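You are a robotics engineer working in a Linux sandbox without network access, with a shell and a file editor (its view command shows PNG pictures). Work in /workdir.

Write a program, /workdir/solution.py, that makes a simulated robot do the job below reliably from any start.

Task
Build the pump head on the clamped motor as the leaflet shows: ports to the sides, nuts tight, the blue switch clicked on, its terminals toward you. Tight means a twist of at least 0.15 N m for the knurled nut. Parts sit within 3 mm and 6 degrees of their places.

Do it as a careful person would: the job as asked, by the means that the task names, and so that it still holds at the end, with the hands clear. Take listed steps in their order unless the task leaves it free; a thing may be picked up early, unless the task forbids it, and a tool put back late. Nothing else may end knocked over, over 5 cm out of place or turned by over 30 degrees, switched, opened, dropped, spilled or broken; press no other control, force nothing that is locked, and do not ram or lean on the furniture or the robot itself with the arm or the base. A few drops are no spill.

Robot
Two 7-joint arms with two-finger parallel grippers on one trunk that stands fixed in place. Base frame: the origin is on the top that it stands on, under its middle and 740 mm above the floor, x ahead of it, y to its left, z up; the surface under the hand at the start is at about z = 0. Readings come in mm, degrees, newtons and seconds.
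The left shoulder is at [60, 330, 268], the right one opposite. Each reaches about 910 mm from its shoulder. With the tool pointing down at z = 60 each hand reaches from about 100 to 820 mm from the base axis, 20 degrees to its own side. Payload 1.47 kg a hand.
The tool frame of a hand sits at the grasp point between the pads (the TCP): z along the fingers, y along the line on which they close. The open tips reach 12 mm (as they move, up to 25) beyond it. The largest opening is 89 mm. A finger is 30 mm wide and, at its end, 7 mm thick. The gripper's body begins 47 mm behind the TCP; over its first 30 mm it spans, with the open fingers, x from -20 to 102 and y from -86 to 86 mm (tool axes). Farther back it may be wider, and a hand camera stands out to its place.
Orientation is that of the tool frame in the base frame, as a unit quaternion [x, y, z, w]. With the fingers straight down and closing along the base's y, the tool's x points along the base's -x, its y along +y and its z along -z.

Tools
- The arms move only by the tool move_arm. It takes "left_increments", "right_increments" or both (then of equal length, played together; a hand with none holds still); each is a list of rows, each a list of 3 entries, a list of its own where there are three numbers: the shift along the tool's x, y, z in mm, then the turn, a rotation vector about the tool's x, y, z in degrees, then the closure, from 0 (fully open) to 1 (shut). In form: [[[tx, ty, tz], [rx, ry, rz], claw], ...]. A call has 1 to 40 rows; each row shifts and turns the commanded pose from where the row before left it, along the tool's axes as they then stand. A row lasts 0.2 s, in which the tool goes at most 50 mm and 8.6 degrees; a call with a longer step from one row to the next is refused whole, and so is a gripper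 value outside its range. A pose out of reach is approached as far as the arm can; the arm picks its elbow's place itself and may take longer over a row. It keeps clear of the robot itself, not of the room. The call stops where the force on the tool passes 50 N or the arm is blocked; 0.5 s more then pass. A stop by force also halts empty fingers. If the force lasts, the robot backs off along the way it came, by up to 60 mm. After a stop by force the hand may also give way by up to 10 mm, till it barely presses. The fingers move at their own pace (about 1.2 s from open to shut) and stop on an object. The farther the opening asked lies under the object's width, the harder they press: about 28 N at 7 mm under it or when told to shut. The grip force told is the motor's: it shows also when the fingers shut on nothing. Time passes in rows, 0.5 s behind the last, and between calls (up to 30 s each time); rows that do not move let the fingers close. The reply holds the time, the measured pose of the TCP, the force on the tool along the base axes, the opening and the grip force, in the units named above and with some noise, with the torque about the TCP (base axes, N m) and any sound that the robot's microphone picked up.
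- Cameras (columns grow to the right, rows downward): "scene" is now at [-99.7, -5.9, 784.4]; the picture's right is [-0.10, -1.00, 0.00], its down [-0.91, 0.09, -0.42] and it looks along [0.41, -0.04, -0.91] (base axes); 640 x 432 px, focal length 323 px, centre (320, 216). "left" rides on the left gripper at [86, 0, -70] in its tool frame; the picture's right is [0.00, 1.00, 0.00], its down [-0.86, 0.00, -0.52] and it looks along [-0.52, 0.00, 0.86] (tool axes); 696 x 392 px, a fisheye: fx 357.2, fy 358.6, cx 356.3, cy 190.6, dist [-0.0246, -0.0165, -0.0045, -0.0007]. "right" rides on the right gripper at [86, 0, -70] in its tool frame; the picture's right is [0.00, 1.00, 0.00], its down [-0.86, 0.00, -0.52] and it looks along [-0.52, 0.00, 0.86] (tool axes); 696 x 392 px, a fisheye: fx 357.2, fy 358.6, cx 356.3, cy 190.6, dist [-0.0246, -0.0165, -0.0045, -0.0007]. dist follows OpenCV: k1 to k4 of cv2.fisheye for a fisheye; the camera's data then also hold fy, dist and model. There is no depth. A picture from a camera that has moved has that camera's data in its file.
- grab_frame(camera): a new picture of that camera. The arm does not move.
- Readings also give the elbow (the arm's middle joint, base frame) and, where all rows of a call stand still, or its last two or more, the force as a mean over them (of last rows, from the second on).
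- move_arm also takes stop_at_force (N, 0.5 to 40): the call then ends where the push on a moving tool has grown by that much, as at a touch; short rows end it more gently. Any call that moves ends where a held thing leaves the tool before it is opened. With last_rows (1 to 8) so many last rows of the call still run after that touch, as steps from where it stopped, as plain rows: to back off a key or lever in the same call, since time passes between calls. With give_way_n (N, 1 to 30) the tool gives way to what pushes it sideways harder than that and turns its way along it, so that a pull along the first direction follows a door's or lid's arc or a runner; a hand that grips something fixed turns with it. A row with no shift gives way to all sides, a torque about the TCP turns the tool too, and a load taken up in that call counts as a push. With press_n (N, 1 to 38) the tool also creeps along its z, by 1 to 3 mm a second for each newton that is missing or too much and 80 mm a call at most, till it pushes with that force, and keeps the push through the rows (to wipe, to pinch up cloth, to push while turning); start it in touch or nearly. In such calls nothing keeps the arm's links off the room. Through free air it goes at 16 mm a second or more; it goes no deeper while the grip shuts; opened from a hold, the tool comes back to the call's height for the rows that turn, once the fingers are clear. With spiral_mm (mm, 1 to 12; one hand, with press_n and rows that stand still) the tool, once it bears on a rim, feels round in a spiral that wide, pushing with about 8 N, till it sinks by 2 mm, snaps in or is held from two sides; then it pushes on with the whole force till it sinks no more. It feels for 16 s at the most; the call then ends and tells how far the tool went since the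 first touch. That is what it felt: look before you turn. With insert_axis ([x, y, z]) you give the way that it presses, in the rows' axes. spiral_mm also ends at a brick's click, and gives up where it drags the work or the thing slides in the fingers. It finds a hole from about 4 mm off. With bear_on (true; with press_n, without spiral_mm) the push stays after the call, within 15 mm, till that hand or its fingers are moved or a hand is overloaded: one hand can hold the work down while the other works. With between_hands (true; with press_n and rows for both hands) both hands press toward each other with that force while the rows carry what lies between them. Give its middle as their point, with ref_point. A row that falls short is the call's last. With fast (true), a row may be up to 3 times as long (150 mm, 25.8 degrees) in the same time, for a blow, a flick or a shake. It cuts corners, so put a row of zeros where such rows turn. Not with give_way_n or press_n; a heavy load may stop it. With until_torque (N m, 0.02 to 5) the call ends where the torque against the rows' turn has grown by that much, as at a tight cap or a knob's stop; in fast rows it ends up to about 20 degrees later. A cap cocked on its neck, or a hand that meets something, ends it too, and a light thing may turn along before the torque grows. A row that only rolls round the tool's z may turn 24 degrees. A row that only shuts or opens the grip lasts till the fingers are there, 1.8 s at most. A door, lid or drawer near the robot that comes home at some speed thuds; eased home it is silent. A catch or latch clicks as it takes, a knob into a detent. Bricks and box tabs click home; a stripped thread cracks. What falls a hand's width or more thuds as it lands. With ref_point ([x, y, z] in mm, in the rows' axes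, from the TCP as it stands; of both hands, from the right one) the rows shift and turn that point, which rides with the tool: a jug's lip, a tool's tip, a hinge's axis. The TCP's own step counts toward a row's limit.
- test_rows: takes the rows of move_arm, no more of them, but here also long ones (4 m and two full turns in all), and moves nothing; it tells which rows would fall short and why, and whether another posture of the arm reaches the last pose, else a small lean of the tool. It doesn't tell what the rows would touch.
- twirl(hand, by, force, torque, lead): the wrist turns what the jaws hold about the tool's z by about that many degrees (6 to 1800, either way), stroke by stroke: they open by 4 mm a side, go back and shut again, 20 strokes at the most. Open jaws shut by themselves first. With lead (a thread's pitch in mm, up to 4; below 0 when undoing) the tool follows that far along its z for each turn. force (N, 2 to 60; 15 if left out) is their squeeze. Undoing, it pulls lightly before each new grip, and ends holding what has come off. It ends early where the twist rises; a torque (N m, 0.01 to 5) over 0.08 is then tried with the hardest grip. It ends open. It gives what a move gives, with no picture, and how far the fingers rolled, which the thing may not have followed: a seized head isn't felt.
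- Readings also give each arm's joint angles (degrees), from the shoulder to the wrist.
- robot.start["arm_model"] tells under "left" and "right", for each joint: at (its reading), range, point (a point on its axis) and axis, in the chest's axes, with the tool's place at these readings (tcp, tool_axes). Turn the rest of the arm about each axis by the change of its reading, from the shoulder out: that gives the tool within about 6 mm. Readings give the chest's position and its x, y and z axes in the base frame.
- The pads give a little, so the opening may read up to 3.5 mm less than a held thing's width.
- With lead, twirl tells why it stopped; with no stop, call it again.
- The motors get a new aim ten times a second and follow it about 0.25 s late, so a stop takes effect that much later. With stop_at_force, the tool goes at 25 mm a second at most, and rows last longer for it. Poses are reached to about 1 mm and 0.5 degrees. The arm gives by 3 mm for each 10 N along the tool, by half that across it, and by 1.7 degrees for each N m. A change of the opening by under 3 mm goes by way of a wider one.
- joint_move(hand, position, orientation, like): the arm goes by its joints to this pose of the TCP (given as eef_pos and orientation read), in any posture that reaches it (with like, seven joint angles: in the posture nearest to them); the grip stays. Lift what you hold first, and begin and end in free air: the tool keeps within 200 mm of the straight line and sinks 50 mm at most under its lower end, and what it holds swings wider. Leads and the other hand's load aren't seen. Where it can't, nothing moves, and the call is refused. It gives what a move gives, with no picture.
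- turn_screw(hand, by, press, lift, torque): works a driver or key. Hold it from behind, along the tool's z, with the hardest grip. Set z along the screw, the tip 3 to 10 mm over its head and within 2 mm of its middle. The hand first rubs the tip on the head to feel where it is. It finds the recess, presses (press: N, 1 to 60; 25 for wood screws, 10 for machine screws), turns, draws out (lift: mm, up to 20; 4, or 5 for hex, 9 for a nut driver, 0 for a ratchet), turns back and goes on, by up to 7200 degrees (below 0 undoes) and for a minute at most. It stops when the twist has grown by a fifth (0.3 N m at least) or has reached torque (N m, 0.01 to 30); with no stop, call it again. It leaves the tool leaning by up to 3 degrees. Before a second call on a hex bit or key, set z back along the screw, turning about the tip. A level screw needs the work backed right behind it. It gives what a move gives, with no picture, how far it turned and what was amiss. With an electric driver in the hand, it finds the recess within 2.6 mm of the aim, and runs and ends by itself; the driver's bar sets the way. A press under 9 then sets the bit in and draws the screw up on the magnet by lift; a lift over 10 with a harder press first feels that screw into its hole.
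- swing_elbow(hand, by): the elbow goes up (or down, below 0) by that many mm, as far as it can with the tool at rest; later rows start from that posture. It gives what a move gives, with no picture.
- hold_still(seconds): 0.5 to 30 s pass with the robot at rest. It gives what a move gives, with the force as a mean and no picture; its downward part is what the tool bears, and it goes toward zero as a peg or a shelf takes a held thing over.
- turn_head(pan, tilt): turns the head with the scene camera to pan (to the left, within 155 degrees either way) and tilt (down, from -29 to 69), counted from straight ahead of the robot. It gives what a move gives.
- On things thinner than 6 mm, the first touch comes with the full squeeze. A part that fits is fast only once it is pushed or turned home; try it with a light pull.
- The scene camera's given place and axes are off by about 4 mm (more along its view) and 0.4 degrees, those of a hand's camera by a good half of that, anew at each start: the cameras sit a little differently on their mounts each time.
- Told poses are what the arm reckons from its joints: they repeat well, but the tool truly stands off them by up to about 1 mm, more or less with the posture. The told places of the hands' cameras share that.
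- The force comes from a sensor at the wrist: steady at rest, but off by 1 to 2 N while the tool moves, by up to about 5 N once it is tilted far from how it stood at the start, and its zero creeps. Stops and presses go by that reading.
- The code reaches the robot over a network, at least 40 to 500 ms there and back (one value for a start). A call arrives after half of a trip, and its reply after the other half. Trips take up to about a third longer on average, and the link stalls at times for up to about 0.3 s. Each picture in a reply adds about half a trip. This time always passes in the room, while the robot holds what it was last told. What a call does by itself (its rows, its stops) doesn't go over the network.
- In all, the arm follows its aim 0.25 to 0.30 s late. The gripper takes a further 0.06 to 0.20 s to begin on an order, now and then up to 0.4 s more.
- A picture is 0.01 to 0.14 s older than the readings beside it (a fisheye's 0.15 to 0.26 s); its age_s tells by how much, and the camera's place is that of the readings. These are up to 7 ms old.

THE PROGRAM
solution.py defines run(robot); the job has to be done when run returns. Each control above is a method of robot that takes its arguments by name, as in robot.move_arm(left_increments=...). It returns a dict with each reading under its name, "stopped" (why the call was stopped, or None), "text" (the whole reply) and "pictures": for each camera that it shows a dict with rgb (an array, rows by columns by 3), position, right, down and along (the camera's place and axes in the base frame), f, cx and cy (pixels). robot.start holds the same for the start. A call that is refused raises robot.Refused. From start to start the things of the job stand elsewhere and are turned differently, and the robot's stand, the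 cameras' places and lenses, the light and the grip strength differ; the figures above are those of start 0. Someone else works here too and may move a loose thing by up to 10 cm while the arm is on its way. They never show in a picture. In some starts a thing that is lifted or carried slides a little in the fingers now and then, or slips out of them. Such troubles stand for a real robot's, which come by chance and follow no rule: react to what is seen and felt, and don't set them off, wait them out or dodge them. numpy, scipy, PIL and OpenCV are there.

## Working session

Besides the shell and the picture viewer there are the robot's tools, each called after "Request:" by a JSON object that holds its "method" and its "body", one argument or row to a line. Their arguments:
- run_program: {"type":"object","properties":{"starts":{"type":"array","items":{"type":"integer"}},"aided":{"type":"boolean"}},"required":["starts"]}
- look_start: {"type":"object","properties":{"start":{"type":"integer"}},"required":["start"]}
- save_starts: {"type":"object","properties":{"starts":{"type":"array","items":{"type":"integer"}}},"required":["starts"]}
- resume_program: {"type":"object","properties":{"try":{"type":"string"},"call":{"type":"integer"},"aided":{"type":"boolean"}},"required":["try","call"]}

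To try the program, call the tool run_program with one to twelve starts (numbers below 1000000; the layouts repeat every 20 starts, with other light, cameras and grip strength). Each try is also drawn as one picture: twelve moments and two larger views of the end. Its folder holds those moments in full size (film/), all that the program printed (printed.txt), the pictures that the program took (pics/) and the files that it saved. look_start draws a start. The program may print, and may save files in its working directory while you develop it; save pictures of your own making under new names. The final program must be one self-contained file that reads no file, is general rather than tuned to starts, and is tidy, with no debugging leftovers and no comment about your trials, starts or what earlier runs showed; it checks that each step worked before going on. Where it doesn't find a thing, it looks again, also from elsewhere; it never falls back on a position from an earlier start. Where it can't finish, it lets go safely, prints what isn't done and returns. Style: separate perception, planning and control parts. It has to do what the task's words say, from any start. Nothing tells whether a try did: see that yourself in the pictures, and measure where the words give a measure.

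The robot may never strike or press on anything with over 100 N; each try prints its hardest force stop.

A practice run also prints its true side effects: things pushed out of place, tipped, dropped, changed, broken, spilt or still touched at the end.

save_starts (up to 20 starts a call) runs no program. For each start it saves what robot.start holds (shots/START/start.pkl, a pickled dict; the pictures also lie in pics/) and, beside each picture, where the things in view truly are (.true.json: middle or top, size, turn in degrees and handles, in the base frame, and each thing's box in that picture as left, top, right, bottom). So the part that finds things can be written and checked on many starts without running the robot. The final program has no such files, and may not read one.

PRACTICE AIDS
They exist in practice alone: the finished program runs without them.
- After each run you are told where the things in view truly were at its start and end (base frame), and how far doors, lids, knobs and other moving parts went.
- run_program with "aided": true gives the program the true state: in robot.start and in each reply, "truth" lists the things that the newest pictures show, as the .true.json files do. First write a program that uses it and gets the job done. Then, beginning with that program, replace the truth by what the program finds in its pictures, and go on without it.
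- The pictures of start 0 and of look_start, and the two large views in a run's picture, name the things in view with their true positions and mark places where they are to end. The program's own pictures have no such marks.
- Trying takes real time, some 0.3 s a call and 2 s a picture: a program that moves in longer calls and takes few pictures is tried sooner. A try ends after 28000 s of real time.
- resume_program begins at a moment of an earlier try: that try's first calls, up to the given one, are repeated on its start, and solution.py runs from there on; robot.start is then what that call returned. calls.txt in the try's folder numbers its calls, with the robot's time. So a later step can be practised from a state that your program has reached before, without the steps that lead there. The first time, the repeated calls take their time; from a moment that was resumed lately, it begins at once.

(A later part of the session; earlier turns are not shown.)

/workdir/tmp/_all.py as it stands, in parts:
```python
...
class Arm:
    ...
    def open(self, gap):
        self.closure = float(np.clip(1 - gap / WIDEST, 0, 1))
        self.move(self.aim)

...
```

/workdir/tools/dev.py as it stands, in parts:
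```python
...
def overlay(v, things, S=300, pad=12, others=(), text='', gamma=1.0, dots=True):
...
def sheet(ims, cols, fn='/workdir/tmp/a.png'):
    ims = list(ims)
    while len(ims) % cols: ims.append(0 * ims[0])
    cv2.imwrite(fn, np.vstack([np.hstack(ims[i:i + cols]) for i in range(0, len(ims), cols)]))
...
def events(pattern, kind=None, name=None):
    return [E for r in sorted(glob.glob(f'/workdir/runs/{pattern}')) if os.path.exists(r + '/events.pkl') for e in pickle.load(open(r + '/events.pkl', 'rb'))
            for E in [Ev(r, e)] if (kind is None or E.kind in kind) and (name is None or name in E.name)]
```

```bash
cd /workdir && cat src/h_job.py tools/z_dev.py tools/dev.py tools/build.sh
```

```text
# ======================================================================================================
# The job
# ======================================================================================================

ATTEMPTS = 14
NUT_TORQUE, THREAD_PITCH = 0.25, 0.8


class Unfinished(Exception):
    """The job can't go on."""


class Job:
    def __init__(self, robot):
        self.robot = robot
        self.arms = {side: Arm(robot, side) for side in ARM_BASES}
        self.to_do = [(part, seat) for part in LEAFLET_ORDER for seat in part.seats]
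        self.bench, self.last_place, self.stations, self.ruled_out = None, np.zeros(3), [], []

    def carry_out(self):
        self.survey()
        while self.to_do:
            self.install(*self.to_do[0])
            self.bench.build_in(*self.to_do.pop(0))

    # Getting about

    def arm(self, side):
        """The arm of this side, once the other one is out of its way."""
        for arm in self.arms.values():
            if arm.side != side:
                self.park(arm)
        return self.arms[side]

    def park(self, arm):
        if not arm.parked:
            self.travel(arm, park_pose(arm.side), arm.gap)
            arm.park()

    def travel(self, arm, goal, gap, held=None):
        path = route(arm.side, arm.aim, goal, (arm.gap, gap), obstacles(self.bench, arm.side), held)
        if path is None:
            raise Mishap("there is no free way for the hand")
        if abs(gap - arm.gap) > 2:
            arm.move(path[0])
            arm.open(gap)
        arm.move(*path)

    def look_from(self, side, pose):
        """A list of the view from this pose; an empty one if the hand can't get there."""
        things = obstacles(self.bench, side)
        if reach_cost(side, pose) == np.inf or clearance(arm_spheres(side, pose, WIDEST), things, 15) < 15:
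            return []
        arm = self.arm(side)
        path = route(side, arm.aim, pose, (arm.gap, WIDEST), things)
        if path is None or not arm.can_follow(path):
            return []
        self.travel(arm, pose, WIDEST)
        return [arm.look()]

    # Finding things

    def survey(self):
        views = []
        for arm in self.arms.values():
            arm.park()
        for arm in self.arms.values():
            for pose in survey_poses(arm.side):
                arm.move(*route(arm.side, arm.aim, pose, (WIDEST, WIDEST), []))
                views.append(arm.look())
            arm.park()
        views.append(View(self.robot.grab_frame(camera="scene")["pictures"]["scene"], Mount()))
        motor = find_motor(views)
        if motor is None:
            raise Unfinished("the motor can't be found")
        self.bench = Bench(motor, filter(None, find_furnishings(views, motor)))
        for side in self.arms:
            close_views = [view for pose in motor_poses(side, self.bench) for view in self.look_from(side, pose)]
            self.bench.stack = refine(close_views, self.bench.stack, reaches=(10, 8, 6, 4, 3, 2, 2, 1.5), calibrate=True)
        self.bench.search(views[:-1])
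        self.last_place = origin(motor.pose)

    def find(self, part):
        """The loose parts of this kind, the nearest first. If none is known, looks from one station after another."""
        while not self.bench.lying_about(part):
            if not self.stations:
                self.stations = search_poses(self.bench, self.last_place)
            self.bench.search(self.look_from(*self.stations.pop(0)))
            if not self.stations:
                raise Mishap(f"the {part.name} can't be found")
        return sorted(self.bench.lying_about(part), key=lambda thing: norm(thing.middle - self.last_place))

    def choose(self, plans):
        """The first plan for which there is a free way that the arm can follow."""
        for plan in plans:
            if not any(plan.resembles(other) for other in self.ruled_out):
                arm, things = self.arm(plan.side), obstacles(self.bench, plan.side, plan.thing)
                ready = plan.pick @ shift(z=-STAND_OFF)
                fetch = route(arm.side, arm.aim, ready, (arm.gap, max(pick_gaps(plan.width))), things)
                bring = route(arm.side, plan.pick, shift(z=STAND_OFF) @ plan.put, [plan.width] * 2, things, plan.held)
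                if fetch and bring and arm.can_follow([*fetch, plan.pick]) and arm.can_follow([*fetch, *bring, plan.put]):
                    return plan
                self.ruled_out.append(plan)
        return None

    def approach(self, part, seat):
        """Brings a hand before such a part, and gives a plan that agrees with what its camera sees from there."""
        for _ in range(8):
            things = self.find(part)
            plan = self.choose(plans_for(self.bench, things, seat))
            if plan is None:
                self.bench.loose.remove(things[0])
                self.ruled_out.clear()
                raise Mishap(f"the {part.name} can't be reached")
            arm, gaps = self.arm(plan.side), pick_gaps(plan.width)
            self.travel(arm, plan.pick @ shift(z=-STAND_OFF), max(gaps))
            self.last_place = plan.thing.foot
            seen = self.bench.check_around([arm.look()], plan.thing)
            if seen and seen.matches(plan.thing, 7, 10):
                plan = plan.following(seen)
                if stance_cost(arm.side, plan.pick, gaps, obstacles(self.bench, arm.side, seen)) < np.inf:
                    return plan
        raise Mishap(f"the {part.name} can't be made out")

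    # Handling parts

    def install(self, part, seat):
        self.ruled_out.clear()
        for _ in range(ATTEMPTS):
            try:
                plan = self.approach(part, seat)
                self.handle(self.arms[plan.side], plan, seat)
                if plan.builds_in and self.confirm(self.arms[plan.side], part, seat):
                    return
                reason = "it doesn't sit in its place"
            except (Mishap, self.robot.Refused) as mishap:
                reason = str(mishap)
                self.robot.hold_still(seconds=3)
        raise Unfinished(f"the {part.name} failed: {reason}")

    def handle(self, arm, plan, seat):
        """Takes the part and lets it go as planned. If that fails while it is held, it is put back."""
        try:
            held = self.take(arm, plan)
            if plan.builds_in:
                self.insert(arm, plan, held, seat)
            else:
                self.set_down(arm, plan.put, held)
        except (Mishap, self.robot.Refused):
            if arm.holds:
                self.ruled_out.append(plan)
                self.set_down(arm, plan.pick, plan.held)
            raise

    def take(self, arm, plan):
        """Grips the part; gives it in the tool's frame."""
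        arm.settle(plan.pick @ shift(z=-35))
        short = arm.feel(35 * plan.pick[:3, 2], force=6)
        if short:
            arm.move(shift(z=1.5) @ arm.aim)
        if short < 3:
            arm.shut()
            view = arm.look()
            sighting = follow(view, plan.thing, self.bench.things(but=plan.thing))
            if abs(arm.gap - plan.width) < 4 and (sighting.likely or not plan.builds_in):
                self.bench.loose.remove(plan.thing)
                self.stations.clear()
                return sighting.thing.moved(inv(view.tool)) if plan.builds_in else plan.held
        self.ruled_out.append(plan)
        self.let_go(arm, max(pick_gaps(plan.width)))
        raise Mishap("the fingers missed it")

    def let_go(self, arm, gap):
        arm.open(gap)
        arm.move(arm.aim @ shift(z=-STAND_OFF), stride=15)

    def set_down(self, arm, tool, held):
        self.travel(arm, shift(z=30) @ tool, arm.gap, held)
        arm.feel([0, 0, -31])
        self.last_place = held.moved(arm.pose).foot
        self.let_go(arm, max(pick_gaps(arm.gap)))
        self.bench.search([arm.look()])

    def insert(self, arm, plan, held, seat):
        part = held.shape
        above = STUD_TOP + ROUTE_MARGIN - seat[2, 3]
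        self.travel(arm, shift(z=above - part.loose_at) @ plan.put, arm.gap, held)
        if arm.feel([0, 0, part.entry + 5 - above]):
            arm.move(shift(z=6) @ arm.aim)
        for _ in range(3):
            view = arm.look()
            sighting = follow(view, held.moved(view.tool), [self.bench.stack])
            if not sighting.likely:
                raise Mishap("it has slid in the fingers")
            held = sighting.thing.moved(inv(view.tool))
            goal = Thing(part, self.bench.seat_in_view(view, seat, [sighting.thing])).turned_like(sighting.thing)
            put = goal.pose @ inv(held.pose)
            if clearance(arm_spheres(arm.side, put, plan.width), [self.bench.stack], 1) < -1.5:
                raise Mishap("it has slid in the fingers")
            arm.settle(shift(z=part.entry + 4) @ put)
            if self.lower(arm, part, put[2, 3]):
                if part is NUT:
                    self.tighten(arm)
                return self.let_go(arm, max(arm.gap, *put_gaps(plan.width)))
            arm.move(shift(z=put[2, 3] + part.entry + 5 - arm.aim[2, 3]) @ arm.aim, stride=5)
        raise Mishap("it doesn't go in")

    def lower(self, arm, part, height):
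        """Lowers the held part till the tool is at this height, feeling for the hole on the way. Gives if it got there."""
        def left():
            return arm.pose[2, 3] - height

        slack = part.entry - 1 if part is NUT else part.loose_at + 2.5
        arm.feel([0, 0, -left() - 3])
        if left() > slack or part is NUT:
            arm.feel_round(*((8, 2) if part is NUT else (12, 3)))
            if left() > 1 and part is not NUT:
                arm.feel([0, 0, -left() - 3])
        if left() < slack and part is SWITCH:
            arm.feel([0, 0, -10], force=15)
            fast = arm.feel([0, 0, 4], force=3)
            arm.feel([0, 0, -10], force=10)
            return bool(fast)
        return left() < slack

    def tighten(self, arm):
        start = arm.aim
        for _ in range(5):
            if arm.twirl(NUT_TORQUE, THREAD_PITCH):
                return
            here, there = to_polar(arm.side, arm.aim), to_polar(arm.side, start)
            there[2] = here[2]
            arm.move(*(from_polar(arm.side, *polar) for polar in np.linspace(here, there, 4)[1:]))
        raise Mishap("it doesn't get tight")

    def confirm(self, arm, part, seat):
        """Whether the part is seen in its seat, from where the hand is or else from other sides."""
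        if self.bench.is_seated(arm.look(), part, seat):
            return True
        self.last_place = origin(self.bench.stack.pose @ seat)
        return any(self.bench.is_seated(view, part, seat) for twist in (-120, 0, 120)
                   for view in self.look_from(arm.side, close_up(arm.side, self.last_place, twist, 0, 210)))

    def stand_clear(self):
        for arm in self.arms.values():
            if arm.holds:
                arm.feel([0, 0, -arm.aim[2, 3]])
                self.let_go(arm, arm.gap + 8)
            self.park(arm)


def run(robot):
    job = Job(robot)
    try:
        job.carry_out()
        print("The pump head is built.")
    except (Unfinished, Mishap, robot.Refused) as reason:
        print(f"Stopped, as {reason}. Not fitted: {', '.join(part.name for part, _ in job.to_do)}.")
    try:
        job.stand_clear()
    except (Mishap, robot.Refused) as reason:
        print(f"A hand couldn't be parked: {reason}.")


# ---- development only ----
import os as _os, pickle as _pickle, time as _time, traceback as _tb
np.set_printoptions(suppress=True, precision=1, linewidth=250)
_D = dict(n=0, clock=0, events=[], log=None, job=None, truth=None, cpu=0)
_TRUE = {'diaphragm': 'pump diaphragm'}
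_OFF = {'drive housing': 7.75, 'diaphragm': 7.75, 'valve plate': 7.75, 'head cover': 7.75, 'pressure switch': -4.5}
def _log(*a): print(f"{_D['n']:4d} {_D['clock']:6.1f}", *a, file=_D['log'], flush=True)
def _ps(T): return f'{origin(T)} yaw {bearing(T[:3, 0]):.1f} tilt {tilt(T):.1f}'
def _rel(a, b): return f'd {b.middle - a.middle} r {rotation_vector(b.turned_like(a).pose @ inv(a.pose)) if isinstance(a.shape, Part) else rotation_vector(b.pose @ inv(a.pose))}'
def _tr(thing):
    name = thing.shape.name; c = transform(thing.pose, thing.shape.middle + [_OFF.get(name, 0), 0, 0])
    T = [t for t in _D['truth'] or [] if t['name'] == _TRUE.get(name, name)]
    if not T: return ''
    t = min(T, key=lambda t: norm(c - t['centre']))
    return f"| TRUE {t['centre'] - c} yaw {wrap(t['yaw'] + 90)} tilt {t['tilt']} z {t['foot_top_z']}"
def _tn(t):
    s = t.shape
    return (s.name if isinstance(s, Part) else next((k for k in ('MOTOR', 'LEAFLET', 'MAST', 'ARM_FOOT') if globals()[k] is s), f'CARTON{CARTONS.index(s)}' if s in CARTONS else 'STACK'), t.pose)
def _ev(kind, views, thing, others, result):
    _D['events'].append(dict(kind=kind, n=_D['n'], views=[(v.n, v.side, v.mount.error, v.gap) for v in views], thing=_tn(thing), others=[_tn(t) for t in others],
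                             built=len(_D['job'].bench.built), result=result and _tn(result), truth=_D['truth']))
class _Proxy:
    def __init__(s, robot): s._r = robot; s.start = robot.start; s.Refused = robot.Refused
    def __getattr__(s, name):
        def call(**kw):
            cpu = _time.process_time() - _D['cpu']
            try: rep = getattr(s._r, name)(**kw)
            except s.Refused as e: _D['n'] += 1; _log('   REFUSED', name, e); raise
            finally: _D['cpu'] = _time.process_time()
            _D['n'] += 1; _D['clock'] = rep.get('clock', _D['clock'])
            if name == 'grab_frame':
                _D['truth'] = rep.get('truth'); _D['pic'] = _D['n'] + 1, kw['camera']; return rep
            ex = [l[:260] for l in rep['text'].split('\n') if not l.startswith(('clock', 'chest', 'head pan', 'left_', 'right_', 'stops so')) and 'joints allow' not in l]
            if name == 'test_rows':
                if 'every row is in reach' not in rep['text']: _log('   TEST', ex[:3])
                return rep
            side = kw.get('hand') or next((k[:-11] for k in kw if k.endswith('_increments')), 'left')
            opts = {k: (len(v) if isinstance(v, list) else v) for k, v in kw.items() if k not in ('hand', 'like', 'position', 'orientation')}
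            _log('      .', name, *opts.values(), side[0], rep[side + '_eef_pos'], 'F', rep[side + '_contact_force'], 'gap', rep[side + '_finger_gap'], 'q', np.round(rep[side + '_joint angles']).astype(int), f'cpu {cpu:.0f}' * (cpu > 3), *[e.replace('; the commanded pose', '#').split('#')[0] for e in ex])
            return rep
        return call
def _wrap(owner, name, after=None, before=None):
    f = owner[name] if isinstance(owner, dict) else getattr(owner, name)
    def g(*a, **k):
        if before: before(*a, **k)
        r = f(*a, **k)
        if after: after(r, *a, **k)
        return r
    owner.__setitem__(name, g) if isinstance(owner, dict) else setattr(owner, name, g)
def _a_view(r, v, *a, **k): v.n, v.side = _D['pic']; v.gap = None
def _a_look(v, arm): v.gap = arm.gap
def _a_identify(r, views, part, place, others, thorough):
    if thorough:
        _log(' identify', part.name, place, '->', r and f'{_ps(r.thing.pose)} e {r.edges:.2f} c {r.colours:.2f} {_tr(r.thing)}')
        _ev('identify', views, Thing(part, shift(*place)), others, r and r.thing)
def _a_follow(r, view, thing, others, *a, **k):
    _log(' follow', thing.shape.name, _rel(thing, r.thing), f'e {r.edges:.2f} c {r.colours:.2f} n {r.edge_count} yaw {bearing(r.thing.pose[:, 0]):.1f}', _tr(r.thing)); _ev('follow', [view], thing, others, r.thing)
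def _a_seat(r, b, view, seat, others):
    t = Thing(b.stack.shape, r @ inv(seat)); _log(' stack', _rel(b.stack, t), f'e {edge_support([view], t, others)[0]:.2f}'); _ev('stack', [view], b.stack, others, t)
def _a_choose(p, job, plans):
    _log('PLAN', p and f"{p.thing.shape.name} {p.thing.middle} tilt {tilt(p.thing.pose):.0f} {p.side} {'mount' if p.builds_in else 'REGRASP'} w {p.width} {to_polar(p.side, p.pick).round()} > {to_polar(p.side, p.put).round()}")
def _b_search(b, views): _D['before'] = list(b.loose)
def _a_search(r, b, views):
    for t in b.loose:
        if t not in _D['before']: _log(' found', t.shape.name, _ps(t.pose), _tr(t) if len(views) == 1 else '')
def _a_refine(r, views, thing, *a, **k):
    if k.get('calibrate'): _log('CALIB', len(views), _ps(r.pose), origin(views[0].mount.error), rotation_vector(views[0].mount.error) * 10, f'e {edge_support(views, r)[0]:.2f}'); _ev('calib', views, thing, [], r)
_wrap(View, '__init__', _a_view); _wrap(Arm, 'look', _a_look)
_wrap(globals(), 'identify', _a_identify); _wrap(globals(), 'follow', _a_follow); _wrap(globals(), 'refine', _a_refine)
_wrap(Bench, 'seat_in_view', _a_seat); _wrap(Bench, 'search', _a_search, _b_search); _wrap(Job, 'choose', _a_choose)
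_wrap(Bench, 'is_seated', lambda r, *a: _log(' seated', r)); _wrap(Bench, 'build_in', lambda r, b, p, s: _log('BUILT', p.name))
_wrap(Job, 'lower', lambda r, j, arm, part, h: _log(' lower', r, f'left {arm.pose[2, 3] - h:.1f}'))
_wrap(Arm, 'settle', lambda r, arm, pose: _log(' settle', origin(arm.pose) - origin(pose), rotation_vector(arm.pose @ inv(pose))))
_wrap(Job, '__init__', lambda r, j, robot: _D.update(job=j))
Mishap.__init__ = lambda s, *a: _log('MISHAP', *a)
_run = globals().get('dev_main', run)
def run(robot):
    _D['log'] = open('log.txt', 'w'); t0 = _time.time()
    try: _run(_Proxy(robot))
    except Exception: _log(_tb.format_exc()); print(_tb.format_exc()[-600:])
    finally:
        _log('END real', round(_time.time() - t0), 'cpu', round(_time.process_time()), _os.cpu_count()); _pickle.dump(_D['events'], open('events.pkl', 'wb'))
import glob, pickle, time, sys, os
_src = ''.join(open(f).read() for f in sorted(glob.glob('/workdir/src/[a-z]_*.py')))
open('/workdir/tmp/_all.py', 'w').write(_src)
exec(compile(_src, '/workdir/tmp/_all.py', 'exec'))
np.set_printoptions(suppress=True, precision=2, linewidth=170)
NAMES = {'cam bearing': CAM, 'drive housing': HOUSING, 'pump diaphragm': DIAPHRAGM, 'valve plate': PLATE, 'check valve': VALVE, 'head cover': COVER, 'knurled nut': NUT, 'pressure switch': SWITCH}
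OFF = {HOUSING: 7.75, DIAPHRAGM: 7.75, PLATE: 7.75, COVER: 7.75, SWITCH: -4.5}
def true_thing(t):
    p = NAMES[t['name']]
    return Thing(p, shift(t['centre'][0], t['centre'][1], t['foot_top_z'][0]) @ turn(z=t['yaw'] + 90) @ shift(-OFF.get(p, 0)))
def overlay(v, things, S=300, pad=12, others=(), text='', gamma=1.0, dots=True):
    things = things if isinstance(things, list) else [things]
    uv = v.project(things[0].hull); lo = uv.min(0) - pad; hi = uv.max(0) + pad; c = (lo + hi) / 2; k = S / (hi - lo).max()
    A = np.array([[k, 0, S / 2 - k * c[0]], [0, k, S / 2 - k * c[1]]]); im = cv2.warpAffine(np.ascontiguousarray(v.rgb[..., ::-1]), A, (S, S), flags=cv2.INTER_CUBIC)
    im = (255 * (im / 255.) ** gamma).astype(np.uint8)
    for t in things if dots else []:
        for p in v.project(outline(v, t, others)[0]) @ A[:, :2].T + A[:, 2]: cv2.circle(im, (int(p[0] * 16), int(p[1] * 16)), 12, (255, 255, 0), -1, cv2.LINE_AA, 4)
    cv2.putText(im, text, (2, 13), 0, .45, (0, 255, 255))
    return im
def sheet(ims, cols, fn='/workdir/tmp/a.png'):
    ims = list(ims)
    while len(ims) % cols: ims.append(0 * ims[0])
    cv2.imwrite(fn, np.vstack([np.hstack(ims[i:i + cols]) for i in range(0, len(ims), cols)]))
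def pose_str(T): return f'{np.round(origin(T), 2)} yaw {bearing(T[:3, 0]):.1f} tilt {tilt(T):.1f}'
def load(run): return pickle.load(open(glob.glob(f'/workdir/runs/{run}/closeups.pkl')[0], 'rb'))
def hand_view(p, r, mount=None):
    v = View(p, mount or Mount())
    if p.get('dist') is not None: v.blinds = [Thing(finger_shape(r[r['side'] + '_finger_gap']), v.told @ inv(CAMERA_IN_TOOL))]
    return v
import json, functools
PARTS = {p.name: p for p in LEAFLET_ORDER}
@functools.cache
def stack_shape(n):
    b = Bench(Thing(MOTOR, shift()), [])
    for p, s in [(p, s) for p in LEAFLET_ORDER for s in p.seats][:n]: b.build_in(p, s)
    return b.stack.shape
def ev_thing(t, built):
    n, pose = t
    return Thing(PARTS.get(n) or (stack_shape(built) if n == 'STACK' else CARTONS[int(n[-1])] if n.startswith('CARTON') else globals()[n]), pose)
@functools.cache
def run_pics(run):
    calls = [int(l.split()[0]) for l in open(run + '/calls.txt') if 'grab_frame' in l]
    files = sorted((f[:-4] for f in glob.glob(run + '/pics/*.png') if '/000_' not in f), key=lambda f: int(f.split('/')[-1].split('_')[0]))
    return dict(zip(calls, files))
def run_view(run, n, side, err=np.eye(4), gap=None):
    f = run_pics(run)[n - 1]; p = json.load(open(f + '.json')); p['rgb'] = cv2.imread(f + '.png')[..., ::-1]
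    m = Mount(); m.error = err; v = View(p, m); v.gap = gap
    if gap is not None: v.blinds.append(Thing(finger_shape(gap), v.tool))
    return v
class Ev:
    def __init__(s, run, e): s.run, s.e, s.kind, s.n, s.name, s.built = run, e, e['kind'], e['n'], e['thing'][0], e['built']; s.tag = run.split('/')[-1].replace('_start', ':') + f':{s.n}'
    def views(s): return [run_view(s.run, *v) for v in s.e['views']]
    @property
    def view(s): return s.views[-1]
    def thing(s): return ev_thing(s.e['thing'], s.built)
    def others(s): return [ev_thing(t, s.built) for t in s.e['others']]
    def result(s): return s.e['result'] and ev_thing(s.e['result'], s.built)
    def truth(s):
        T = [t for t in s.e['truth'] or [] if NAMES.get(t['name']) is s.thing.shape and norm(s.thing.middle - t['centre']) < 22]
        return min(T, key=lambda t: norm(s.thing.middle - t['centre']), default=None)
    @property
    def stage(s):
        if s.kind != 'follow': return s.kind
        return 'grip' if s.thing.middle[2] < 60 else 'hover' if norm(s.thing.middle - origin(s.view.tool)) < 45 else 'seated'
def events(pattern, kind=None, name=None):
    return [E for r in sorted(glob.glob(f'/workdir/runs/{pattern}')) if os.path.exists(r + '/events.pkl') for e in pickle.load(open(r + '/events.pkl', 'rb'))
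            for E in [Ev(r, e)] if (kind is None or E.kind in kind) and (name is None or name in E.name)]
#!/bin/sh
cd /workdir
cat src/[a-z]_*.py > solution.py
if [ "$1" = dev ]; then shift; cat "$@" tools/z_dev.py >> solution.py; fi
python3 -c "import solution" && rm -rf __pycache__ && wc -l solution.py
```

View /workdir/start0/pics/000_scene.png

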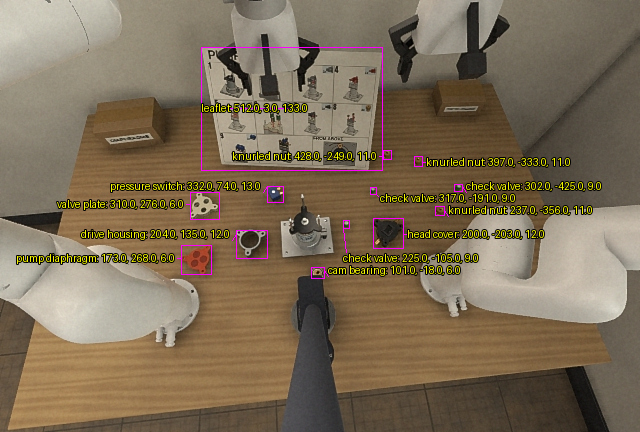

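```bash
cd /workdir && ls runs | tr '\n' ' '; echo; ls exp shots | tr '\n' ' '; echo; grep -v "      \. " runs/017_start7/log.txt | cut -c1-190 | head -120
```

```text
002_start3 003_start3 004_start3 005_start3 006_start3 007_start3 008_start3 009_start3 010_start3 011_start3 012_start3 013_start3 014_start100 014_start101 014_start102 014_start103 014_start104 014_start105 015_start106 015_start108 015_start109 015_start117 015_start118 015_start119 015_start123 015_start125 016_start118 017_start0 017_start10 017_start3 017_start7 
exp: e1.py e10.py e11.py e12.py e2.py e3.py e4.py e5.py e6.py e7.py e8.py e9.py lib0.py lib1.py lib2.py  shots: 0 1 10 11 12 13 14 15 16 17 18 19 2 3 4 5 6 7 8 9 
  69   98.6 CALIB 7 [300.3 -49.4   0. ] yaw 0.0 tilt 0.0 [-0.7  2.6 -1. ] [-1.3  4.2  2. ] e 0.61
  99  139.1 CALIB 7 [300.2 -49.7   0. ] yaw -0.0 tilt 0.0 [-1.2  0.9 -1.1] [ 1.6  1.6 -1.5] e 0.60
  99  139.1  found diaphragm [154.7  68.7   0. ] yaw 7.8 tilt 0.0 
  99  139.1  found drive housing [175.9 167.9   0. ] yaw 9.6 tilt 0.0 
  99  139.1  found valve plate [342.6 183.8   0. ] yaw 27.2 tilt 0.0 
  99  139.1  found head cover [ 254.1 -242.1    0. ] yaw -23.1 tilt 0.0 
  99  139.1  found check valve [ 376.4 -385.2    0. ] yaw 0.6 tilt 0.0 
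  99  139.1  found knurled nut [ 374.2 -148.     0. ] yaw 0.4 tilt 0.0 
  99  139.1  found pressure switch [ 204.9 -520.7    0. ] yaw 178.2 tilt 0.0 
  99  139.1  found knurled nut [ 429.7 -388.4    0. ] yaw -0.7 tilt 0.0 
  99  139.1  found check valve [ 337.5 -242.4    0. ] yaw 0.3 tilt 0.0 
  99  139.1  found check valve [ 256.7 -151.     0. ] yaw -1.2 tilt 0.0 
  99  139.1  found knurled nut [ 159.3 -150.2    0. ] yaw -0.1 tilt 0.0 
  99  139.1  found cam bearing [408.6  69.    0. ] yaw 2.3 tilt 0.0 
 103  177.1 PLAN cam bearing [408.6  69.    6. ] tilt 0 left mount w 30 [437. -38.  28. -80.  -0.  -0.] > [455. -59. 134. -61.  -0.  -0.]
 108  187.0  identify cam bearing [408.6  69.    0. ] -> [407.   68.6   0. ] yaw -18.8 tilt 0.0 e 0.76 c 0.44 | TRUE [ 0.  -0.6  0. ] yaw -21.0 tilt 0 z [0.0, 12.0]
 110  187.0 PLAN cam bearing [407.   68.6   6. ] tilt 0 left mount w 30 [ 433.  -38.   28. -101.   -0.   -0.] > [455. -59. 134. -61.  -0.  -0.]
 113  191.0  identify cam bearing [407.   68.6   0. ] -> [407.3  68.4   0. ] yaw -23.1 tilt 0.0 e 0.76 c 0.47 | TRUE [-0.3 -0.4  0. ] yaw -21.0 tilt 0 z [0.0, 12.0]
 115  194.2  settle [ 0.  -0.1  0.4] [-0.5 -0.   0.1]
 119  199.7  follow cam bearing d [0.6 0.6 0.1] r [-0.1 -0.3  5.5] e 0.82 c 0.52 n 243 yaw -17.7 | TRUE [-0.9 -1.  -0.1] yaw -21.0 tilt 0 z [0.0, 12.0]
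 120  202.8 MISHAP stopped in row 11 (left hand): the held thing left the tool; the commanded pose is now the measured one
 127  213.3  found cam bearing [301.4  63.5  12. ] yaw -133.3 tilt 180.0 | TRUE [ 0.6 -0.5 -0. ] yaw 62.0 tilt 180 z [0.0, 12.0]
 129  213.3 PLAN cam bearing [301.4  63.5   6. ] tilt 180 left REGRASP w 30 [359. -45.  27. -88.  -0. -65.] > [284.  -4.  31. -76.  -0.  25.]
 134  226.3  identify cam bearing [301.4  63.5   0. ] -> [301.9  63.   12. ] yaw -120.2 tilt 180.0 e 0.60 c 0.64 | TRUE [ 0.1  0.  -0. ] yaw 62.0 tilt 180 z [0.0, 12.0]
 136  226.3 PLAN cam bearing [301.9  63.    6. ] tilt 180 left REGRASP w 30 [356. -45.  27. -75.  -0. -65.] > [284.  -4.  31. -76.  -0.  25.]
 139  230.0  identify cam bearing [301.9  63.    0. ] -> [301.7  63.1  12. ] yaw -115.9 tilt 180.0 e 0.60 c 0.66 | TRUE [ 0.3 -0.1 -0. ] yaw 62.0 tilt 180 z [0.0, 12.0]
 141  233.1  settle [ 0.2 -0.1 -0.1] [-0.1 -0.  -0. ]
 145  238.6  follow cam bearing d [ 0.1  0.3 -0.9] r [ 0.5  0.7 -0. ] e 0.67 c 0.68 n 154 yaw -115.9 | TRUE [-0.8 -0.4  0.9] yaw 62.0 tilt 180 z [0.0, 12.0]
 157  261.3  found cam bearing [364.9 344.4  15.1] yaw -76.4 tilt 90.0 | TRUE [ 3.7 -0.6 -0.1] yaw -80.0 tilt 90 z [-5.0, 35.0]
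 159  261.3 PLAN cam bearing [366.3 338.6  15.1] tilt 90 left REGRASP w 30 [310.  -1.  31. -75.  -0.  25.] > [328.   3.  26. -83.  -0. -65.]
 164  274.0  identify cam bearing [366.3 338.6   0. ] -> [370.9 333.2  15.1] yaw 101.7 tilt 90.0 e 0.50 c 0.49 | TRUE [ 0.3 -1.  -0.1] yaw -80.0 tilt 90 z [-5.0, 35.0]
 166  274.0 PLAN cam bearing [369.7 339.   15.1] tilt 90 left REGRASP w 30 [307.   5.  31.  97.  -0.  25.] > [328.  -3.  26.  83.  -0. -65.]
 169  283.2  identify cam bearing [369.7 339.    0. ] -> [370.8 332.6  15.1] yaw 101.7 tilt 90.0 e 0.44 c 0.63 | TRUE [ 0.4 -0.4 -0.1] yaw -80.0 tilt 90 z [-5.0, 35.0]
 171  286.4  settle [ 0.  -0.1 -0.2] [ 0.  -0.1  0.3]
 175  291.9  follow cam bearing d [0.4 0.2 0.6] r [ 1.1  0.2 -2.4] e 0.64 c 0.48 n 256 yaw 100.6 | TRUE [-0.  -0.7 -0.7] yaw -80.0 tilt 90 z [-5.0, 35.0]
 181  303.3  found cam bearing [389.3 333.9   0. ] yaw -168.0 tilt 0.0 | TRUE [0.7 0.1 0. ] yaw -165.0 tilt 0 z [0.0, 12.0]
 183  303.3 PLAN cam bearing [389.3 333.9   6. ] tilt 0 left mount w 30 [332.   2.  28.  70.  -0.  -0.] > [455. -59. 134. -61.  -0.  -0.]
 186  308.8  identify cam bearing [389.3 333.9   0. ] -> [389.6 334.3   0. ] yaw -156.0 tilt 0.0 e 0.65 c 0.72 | TRUE [ 0.4 -0.3  0. ] yaw -165.0 tilt 0 z [0.0, 12.0]
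 188  308.8 PLAN cam bearing [389.6 334.3   6. ] tilt 0 left mount w 30 [331.   2.  28.  82.  -0.  -0.] > [455. -59. 134. -61.  -0.  -0.]
 191  312.6  identify cam bearing [389.6 334.3   0. ] -> [389.7 334.1   0. ] yaw -169.1 tilt 0.0 e 0.63 c 0.70 | TRUE [ 0.3 -0.1  0. ] yaw -165.0 tilt 0 z [0.0, 12.0]
 193  312.6 PLAN cam bearing [389.7 334.1   6. ] tilt 0 left mount w 30 [333.   2.  28.  69.  -0.  -0.] > [455. -59. 134. -61.  -0.  -0.]
 196  316.6  identify cam bearing [389.7 334.1   0. ] -> [389.6 334.2   0. ] yaw -166.8 tilt 0.0 e 0.66 c 0.70 | TRUE [ 0.4 -0.2 -0. ] yaw -165.0 tilt 0 z [0.0, 12.0]
 198  319.8  settle [-0.4 -0.4 -0.2] [ 0.  -0.3  0.5]
 202  325.0  follow cam bearing d [-0.6 -0.8  0.2] r [-0.3  0.1  2.2] e 0.75 c 0.51 n 242 yaw -164.6 | TRUE [ 0.1  0.6 -0.2] yaw -165.0 tilt 0 z [0.0, 12.0]
 206  338.3  follow cam bearing d [-0. -0.  0.] r [-0.5  0.1 -4.8] e 0.77 c 0.05 n 208 yaw -2.7 | TRUE [-0.4 -1.6 -0.6] yaw 2.0 tilt 0 z [121.0, 133.0]
 206  338.3 MISHAP it has slid in the fingers
 212  352.6  found cam bearing [388.9 338.1   0. ] yaw -161.2 tilt 0.0 | TRUE [ 1.1 -0.1  0. ] yaw -158.0 tilt 0 z [0.0, 12.0]
 215  356.7 PLAN cam bearing [388.9 338.1   6. ] tilt 0 left mount w 30 [ 331.    3.   28. -104.   -0.   -0.] > [455. -59. 134. 119.  -0.  -0.]
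 218  364.3  identify cam bearing [388.9 338.1   0. ] -> [389.  338.4   0. ] yaw -154.3 tilt 0.0 e 0.75 c 0.76 | TRUE [ 1.  -0.4 -0. ] yaw -158.0 tilt 0 z [0.0, 12.0]
 220  367.5  settle [-0.1  1.  -1. ] [ 0.1 -0.2  0.4]
 224  372.9  follow cam bearing d [-0.3  0.3  0.5] r [ 0.4 -0.3 -0.8] e 0.72 c 0.50 n 249 yaw -155.2 | TRUE [ 0.3 -0.7 -0.5] yaw -158.0 tilt 0 z [0.0, 12.0]
 228  385.7  follow cam bearing d [-0.  -0.1  0.1] r [-0.6 -0.5 -3.3] e 0.70 c 0.29 n 249 yaw -3.9 | TRUE [-0.2 -0.3 -0.2] yaw -4.0 tilt 0 z [123.0, 135.0]
 228  385.7  stack d [0.2 0.3 0.4] r [0.  0.  0.1] e 0.55
 230  388.4  settle [ 0.2 -0.5  0.5] [-0.2  0.2  0.3]
 231  390.5  lower True left 0.5
 235  394.4  stack d [0.3 0.5 0.5] r [0. 0. 0.] e 0.58
 235  394.4  follow cam bearing d [-0.4  0.4  0.2] r [-1.8  1.2 -2.5] e 0.71 c 0.19 n 277 yaw -2.5 | TRUE [-0.1 -1.  -0.7] yaw 0.0 tilt 0 z [106.0, 118.0]
 235  394.4  seated False
 241  406.6  stack d [ 0.3  0.5 -0.4] r [ 0.   0.  -0.2] e 0.60
 241  406.6  follow cam bearing d [0.  0.5 0.1] r [ 0.3 -0.5  7.5] e 0.76 c -0.20 n 277 yaw 7.2 | TRUE [-0.5 -1.   0.3] yaw 0.0 tilt 0 z [106.0, 118.0]
 241  406.6  seated False
 245  412.8  stack d [ 0.   0.2 -0.2] r [ 0.  0. -0.] e 0.60
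 245  412.8  follow cam bearing d [-0.6  0.8 -0. ] r [ 0.2  0.1 -9.4] e 0.82 c 0.11 n 278 yaw -9.5 | TRUE [ 0.4 -1.   0.2] yaw 0.0 tilt 0 z [106.0, 118.0]
 245  412.8  seated False
 249  419.0  stack d [ 0.1  0.3 -0.2] r [0. 0. 0.] e 0.56
 249  419.0  follow cam bearing d [-0.4  0.4  0.1] r [-0.9  0.7 -4.7] e 0.73 c 0.20 n 278 yaw -4.7 | TRUE [ 0.1 -0.7  0.1] yaw 0.0 tilt 0 z [106.0, 118.0]
 249  419.0  seated True
 249  419.0 BUILT cam bearing
 253  425.7 PLAN drive housing [175.9 167.9  12. ] tilt 0 right mount w 69.5 [504.  77.  27. -97.  -0.  -0.] > [362.  49. 131. -79.  -0.  -0.]
 258  437.4  identify drive housing [175.9 167.9   0. ] -> [176.4 167.9   0. ] yaw 9.4 tilt 0.0 e 0.72 c 0.58 | TRUE [-14.1   4.9   0. ] yaw 130.0 tilt 0 z [0.0, 24.0]
 259  440.2  settle [ 0.3  0.2 -0.1] [-0.  -0.1 -0.2]
 263  446.2  follow drive housing d [0.2 1.4 0.4] r [-0.3  0.2  0.2] e 0.69 c 0.39 n 294 yaw 9.5 | TRUE [-13.3   4.5  -0.4] yaw 130.0 tilt 0 z [0.0, 24.0]
 267  453.5  follow drive housing d [0.1 0.  0.1] r [-0.   0.1  0. ] e 0.71 c 0.44 n 292 yaw 0.4 | TRUE [-11.7   6.4  -0.5] yaw 120.0 tilt 0 z [174.0, 198.0]
 267  453.5  stack d [ 0.2 -0.3  0.8] r [0.  0.  0.1] e 0.60
 269  456.2  settle [ 0.4  0.6 -0.4] [-0.4 -0.   0.3]
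 271  464.7  lower True left -0.6
 275  468.3  stack d [-0.2 -0.   0.9] r [0. 0. 0.] e 0.55
 275  468.3  follow drive housing d [ 0.4  0.4 -0.6] r [-0.4 -0.1  0. ] e 0.76 c 0.63 n 247 yaw 0.0 | TRUE [-12.2   6.3  -0.3] yaw 120.0 tilt 0 z [104.0, 128.0]
 275  468.3  seated True
 275  468.3 BUILT drive housing
 277  468.3 PLAN diaphragm [155.5  66.5   6. ] tilt 0 right mount w 69.5 [400.  77.  24.  81.  -0.  -0.] > [362.  49. 149. 101.  -0.  -0.]
 282  480.1  identify diaphragm [155.5  66.5   0. ] -> [155.8  67.9   0. ] yaw 7.8 tilt 0.0 e 0.71 c 0.99 | TRUE [-11.5  -7.9   0. ] yaw -112.0 tilt 0 z [0.0, 12.0]
 284  483.6  settle [-0.9  0.3  0.5] [-0.   0.   0.2]
 288  489.6  follow diaphragm d [0.7 1.4 0.9] r [ 0.3  0.1 -0. ] e 0.80 c 0.99 n 270 yaw 7.8 | TRUE [-11.2  -8.4  -0.9] yaw -112.0 tilt 0 z [0.0, 12.0]
 292  496.6  follow diaphragm d [ 0. -0. -0.] r [-0.   0.1 -0. ] e 0.66 c 0.99 n 270 yaw -0.3 | TRUE [-11.8  -6.7  -0.5] yaw -120.0 tilt 0 z [164.0, 177.0]
 292  496.6  stack d [-0.1  0.3  0. ] r [ 0.   0.  -0.2] e 0.58
 294  499.5  settle [ 0.7  0.2 -0.4] [-0.3  0.2 -0.1]
 297  506.0  lower True left 3.4
 301  509.7  stack d [-0.3  0.4  0.1] r [ 0.   0.  -0.2] e 0.56
 301  509.7  follow diaphragm d [0.7 0.4 0.4] r [0.  0.2 0.5] e 0.67 c 0.97 n 238 yaw 0.3 | TRUE [-11.3  -7.1  -0.6] yaw -120.0 tilt 0 z [119.0, 131.0]
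 301  509.7  seated True
 301  509.7 BUILT diaphragm
 305  518.1 PLAN valve plate [342.6 183.8   6. ] tilt 0 left mount w 69.5 [310. -27.  22.  84.  -0.  -0.] > [442. -58. 153.  88.  -0.  -0.]
 310  525.3  identify valve plate [342.6 183.8   0. ] -> [341.8 182.7   0. ] yaw 26.8 tilt 0.0 e 0.71 c 0.79 | TRUE [ 0.3 -0.2  0. ] yaw 27.0 tilt 0 z [0.0, 12.0]
 312  529.4  settle [ 0.1  0.2 -0.4] [ 0.1 -0.1  0. ]
 316  535.2  follow valve plate d [-0.1  0.4  0.9] r [-0.   0.1  0. ] e 0.74 c 0.62 n 294 yaw 26.9 | TRUE [ 0.4 -0.6 -0.9] yaw 27.0 tilt 0 z [0.0, 12.0]
 320  542.0  follow valve plate d [0.1 0.1 0. ] r [-0.   0.   0.1] e 0.66 c 0.66 n 295 yaw 0.0 | TRUE [ 0.2 -0.2 -0.7] yaw 0.0 tilt 0 z [174.0, 186.0]
 320  542.0  stack d [ 0.2  0.4 -0. ] r [ 0.  0. -0.] e 0.61
 321  543.8  settle [-0.  -0.4  0.1] [-0.   0.3 -0. ]
 322  547.9  lower True left 1.0
 326  551.5  stack d [ 0.2  0.2 -0.3] r [0. 0. 0.] e 0.59
 326  551.5  follow valve plate d [-0.2 -0.1  0.7] r [-0.2 -0.1  0.1] e 0.69 c 0.69 n 315 yaw 0.1 | TRUE [ 0.1 -0.5 -0.4] yaw 0.0 tilt 0 z [131.0, 143.0]
 326  551.5  seated True
 326  551.5 BUILT valve plate
 330  560.5 PLAN check valve [ 256.7 -151.     9. ] tilt 0 right mount w 14 [267.  41.  36. -73.  -0.  -0.] > [361.  51. 171. -66.  -0.  -0.]
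 335  569.2  identify check valve [ 256.7 -151.     0. ] -> [ 256.4 -152.6    0. ] yaw 0.3 tilt 0.0 e 0.58 c 0.85 | TRUE [-0.4 -0.4  0. ] yaw 62.0 tilt 0 z [0.0, 18.0]
 336  572.3  settle [ 0.4  0.3 -0.1] [ 0.1  0.2 -0. ]
 340  577.7  follow check valve d [-0.9  1.4 -0.4] r [-0.  -0.1  0. ] e 0.37 c 0.60 n 86 yaw 0.3 | TRUE [ 1.5 -0.8  0.4] yaw 62.0 tilt 0 z [0.0, 18.0]
 344  585.4  follow check valve d [-0.   0.1 -0.1] r [0.6 0.1 0. ] e 0.39 c 0.57 n 87 yaw 16.8 | TRUE [ 1.2 -0.5  1.1] yaw 78.0 tilt 0 z [148.0, 166.0]
 344  585.4  stack d [ 0.1 -0.4  0.6] r [0. 0. 0.] e 0.60
 346  588.2  settle [ 0.4 -0.6  0.2] [-0.2  0.1 -0. ]
 348  592.1  lower True left -1.3
 352  595.8  stack d [ 0.5 -0.1 -0.8] r [ 0.  0. -0.] e 0.59
 352  595.8  follow check valve d [ 0.6 -0.1 -0.2] r [-0.2 -0.7  0. ] e 0.70 c 0.72 n 71 yaw -0.2 | TRUE [-0.2 -0.1  1. ] yaw 79.0 tilt 0 z [135.0, 153.0]
 352  595.8  seated True
 352  595.8 BUILT check valve
 354  595.8 PLAN check valve [ 337.5 -242.4    9. ] tilt 0 right mount w 14 [290.  18.  36. 102.  -0.  -0.] > [364.  48. 171. 102.  -0.  -0.]
 359  607.3  identify check valve [ 337.5 -242.4    0. ] -> [ 336.7 -242.9    0. ] yaw -1.1 tilt 0.0 e 0.60 c 0.81 | TRUE [ 0.3 -0.1  0. ] yaw 90.0 tilt 0 z [0.0, 18.0]
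 361  611.5  settle [0.7 0.3 0. ] [0.  0.  0.2]
 365  617.0  follow check valve d [ 1.9 -0.8 -0.5] r [-0.5  0.3 -0. ] e 0.48 c 0.60 n 89 yaw -0.8 | TRUE [-0.6  0.7  0.5] yaw 89.0 tilt 0 z [0.0, 18.0]
```

```bash
cd /workdir && grep -v "      \. " runs/017_start7/log.txt | cut -c1-170 | sed -n 121,175p; cat > tmp/v.py <<'E'
exec(open('/workdir/tools/dev.py').read())
E=[e for e in events('017*',None,'valve')]
ims=[]
for e in E:
    if e.result: ims.append(overlay(e.view,e.result,S=260,pad=14,text=e.tag+' '+e.stage,gamma=.7,dots=False))
sheet(ims[:8],4)
E
OMP_NUM_THREADS=1 python3 tmp/v.py
```

```text
 369  625.3  follow check valve d [ 0.3 -0.2 -0.5] r [-0.4  0.1 -0. ] e 0.41 c 0.56 n 90 yaw 30.0 | TRUE [-2.3  0.6  1.6] yaw 120.0 tilt 0 z [148.0, 166.0]
 369  625.3  stack d [-0.1  0.2  1.7] r [ 0.   0.  -0.3] e 0.50
 370  627.1  settle [ 0.1 -0.3 -0.3] [ 0.2  0.2 -0. ]
 372  632.9  lower True left -2.9
 376  637.1  stack d [-0.7  0.3  0.3] r [ 0.   0.  -0.2] e 0.64
 376  637.1  follow check valve d [-0.3  0.1 -0.1] r [ 0.1  1.3 -0. ] e 0.70 c 0.74 n 72 yaw 119.1 | TRUE [ 0.3  0.2 -0.2] yaw 120.0 tilt 0 z [135.0, 153.0]
 376  637.1  seated True
 376  637.1 BUILT check valve
 378  637.1 PLAN check valve [ 376.4 -385.2    9. ] tilt 0 right mount w 14 [325. -10.  36.  10.  -0.  -0.] > [388.  50. 171.  10.  -0.  -0.]
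 383  649.0  identify check valve [ 376.4 -385.2    0. ] -> [ 376.3 -385.4    0. ] yaw 0.7 tilt 0.0 e 0.61 c 0.81 | TRUE [-0.3 -0.6  0. ] yaw -105.0 tilt 0 z [0.0, 18.0]
 385  652.0  settle [-0.4 -0.4  0. ] [ 0.1  0.1 -0.1]
 389  657.5  follow check valve d [-2.2  0.4 -0.6] r [ 0.6 -0.3 -0. ] e 0.42 c 0.59 n 85 yaw 0.8 | TRUE [ 1.9 -0.   0.6] yaw -105.0 tilt 0 z [0.0, 18.0]
 393  667.0  follow check valve d [-0.1 -0.1 -0.2] r [-0.4  0.4  0. ] e 0.47 c 0.39 n 87 yaw 60.0 | TRUE [0.5 1.9 0.6] yaw -46.0 tilt 0 z [147.0, 165.0]
 393  667.0  stack d [-0.  -0.1  0.5] r [0. 0. 0.] e 0.58
 395  670.0  settle [ 0.2  0.1 -0.4] [-0.   0.2 -0. ]
 397  678.1  lower True left -1.4
 401  681.8  stack d [-0.1  0.4  0.3] r [ 0.  0. -0.] e 0.62
 401  681.8  follow check valve d [ 0.1  0.2 -0. ] r [-0.4 -1.  -0. ] e 0.73 c 0.74 n 75 yaw -120.1 | TRUE [-0.8  0.1 -0.3] yaw -46.0 tilt 0 z [135.0, 153.0]
 401  681.8  seated True
 401  681.8 BUILT check valve
 403  681.8 PLAN head cover [ 253.5 -242.7   12. ] tilt 0 right mount w 69.5 [218.  23.  23.  44.  -0.  -0.] > [374.  49. 166.  41.  -0.  -0.]
 408  691.9  identify head cover [ 253.5 -242.7    0. ] -> [ 254.1 -242.3    0. ] yaw -23.0 tilt 0.0 e 0.53 c 0.95 | TRUE [-0.2 -0.7  0. ] yaw -23.0 tilt 0 z [0.0, 24.0]
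 409  699.5  settle [ 0.1 -0.5  0. ] [0.1 0.1 0. ]
 413  705.3  follow head cover d [ 0.4 -0.6  1.1] r [-0.2  0.3  0.2] e 0.57 c 0.69 n 376 yaw -22.9 | TRUE [ 0.4 -0.1 -1.1] yaw -23.0 tilt 0 z [0.0, 24.0]
 417  712.2  follow head cover d [-0.  0.  0.] r [ 0.1 -0.3 -0. ] e 0.56 c 0.70 n 377 yaw 0.3 | TRUE [-0.5 -0.2 -1.1] yaw 0.0 tilt 0 z [174.0, 198.0]
 417  712.2  stack d [-0.2  0.2 -0.1] r [0.  0.  0.1] e 0.58
 419  715.4  settle [ 0.4 -0.4  0.3] [ 0.2 -0.2  0.1]
 421  720.0  lower True left 0.7
 425  723.6  stack d [-0.1  0.1 -0.4] r [0.  0.  0.2] e 0.61
 425  723.6  follow head cover d [0.1 0.4 0.5] r [-0.5 -0.4 -0.1] e 0.57 c 0.91 n 397 yaw 0.1 | TRUE [ 0.1  0.1 -0.1] yaw 0.0 tilt 0 z [143.0, 167.0]
 425  723.6  seated True
 425  723.6 BUILT head cover
 429  732.8 PLAN knurled nut [ 159.3 -150.2   10.5] tilt 0 left mount w 19.5 [490. -78.  36.  93.  -0.  -0.] > [469. -54. 197.  99.  -0.  -0.]
 434  744.8  identify knurled nut [ 159.3 -150.2    0. ] -> [ 160.6 -151.2    0. ] yaw 0.7 tilt 0.0 e 0.68 c 0.80 | TRUE [-0.6  0.2  0.5] yaw 45.0 tilt 0 z [0.0, 21.0]
 436  747.9  settle [ 0.1 -0.1  0.3] [ 0.1 -0.5  0. ]
 440  753.3  follow knurled nut d [-0.2 -0.5  0.5] r [ 0.2 -0.5  0. ] e 0.63 c 0.71 n 97 yaw 0.7 | TRUE [-0.3  0.7  0. ] yaw 45.0 tilt 0 z [0.0, 21.0]
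 441  756.8 MISHAP stopped in row 12 (left hand): the held thing left the tool; the commanded pose is now the measured one
 446  767.2 PLAN knurled nut [ 374.2 -148.    10.5] tilt 0 right mount w 19.5 [363.  30.  36.  45.  -0.  -0.] > [393.  46. 197. 104.  -0.  -0.]
 451  776.1  identify knurled nut [ 374.2 -148.     0. ] -> [ 374.2 -149.2    0. ] yaw -0.3 tilt 0.0 e 0.62 c 0.86 | TRUE [-0.2  0.2  0.5] yaw 99.0 tilt 0 z [0.0, 21.0]
 451  776.1  found knurled nut [ 206.  -133.7    0. ] yaw 0.6 tilt 0.0 | TRUE [ 2.  -0.3  0.5] yaw 100.0 tilt 0 z [0.0, 21.0]
 453  780.1  settle [0.2 0.1 0.2] [0.1 0.1 0.1]
 457  785.5  follow knurled nut d [ 0.1 -0.4  0.3] r [ 0.5 -0.2  0. ] e 0.61 c 0.74 n 99 yaw -0.3 | TRUE [-0.2  0.5  0.2] yaw 98.0 tilt 0 z [0.0, 21.0]
 461  793.0  follow knurled nut d [0.  0.2 0. ] r [ 0.4  0.1 -0. ] e 0.55 c 0.83 n 100 yaw 74.3 | TRUE [-0.5 -0.4  0.1] yaw 173.0 tilt 0 z [175.0, 196.0]
 461  793.0  stack d [-0.3  0.7  0.6] r [ 0.   0.  -0.1] e 0.51
 462  794.9  settle [ 0.3 -0.4  0.1] [ 0.1 -0.1 -0.1]
 464  803.2  lower True left 3.8
 466  868.3 MISHAP a pose was out of reach
 468  872.0    TEST ["right hand would fall short: row 1, 2, 3, 4, 5, 6, 7, 8, 9 (row 1: the arm would meet the robot's body; short by 16.0 mm and 0.0 degrees; another po
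 469  872.0    TEST ["right hand would fall short: row 1, 2, 3, 4, 5, 6, 7, 8, 9, 10, 11, 12, 13, 14 (row 1: the arm would meet the robot's body; short by 16.0 mm and 0.0
 470  872.0    TEST ["right hand would fall short: row 1, 2, 3, 4, 5, 6, 7, 8, 9, 10, 11, 12, 13, 14, 15, 16, 17 (row 1: the arm would meet the robot's body; short by 16.
 471  872.0    TEST ["right hand would fall short: row 1, 2, 3, 4, 5, 6, 7, 8, 9 (row 1: the arm would meet the robot's body; short by 16.0 mm and 0.0 degrees; another po
 472  872.0    TEST ["right hand would fall short: row 1, 2, 3, 4, 5, 6, 7, 8, 9, 10, 11, 12, 13, 14, 15 (row 1: the arm would meet the robot's body; short by 16.0 mm and
 473  872.0    TEST ["right hand would fall short: row 1, 2, 3, 4, 5, 6, 7, 8, 9, 10, 11, 12, 13 (row 1: the arm would meet the robot's body; short by 16.0 mm and 0.0 deg
 474  877.5 MISHAP a pose was out of reach
 476  882.3 MISHAP a pose was out of reach
```

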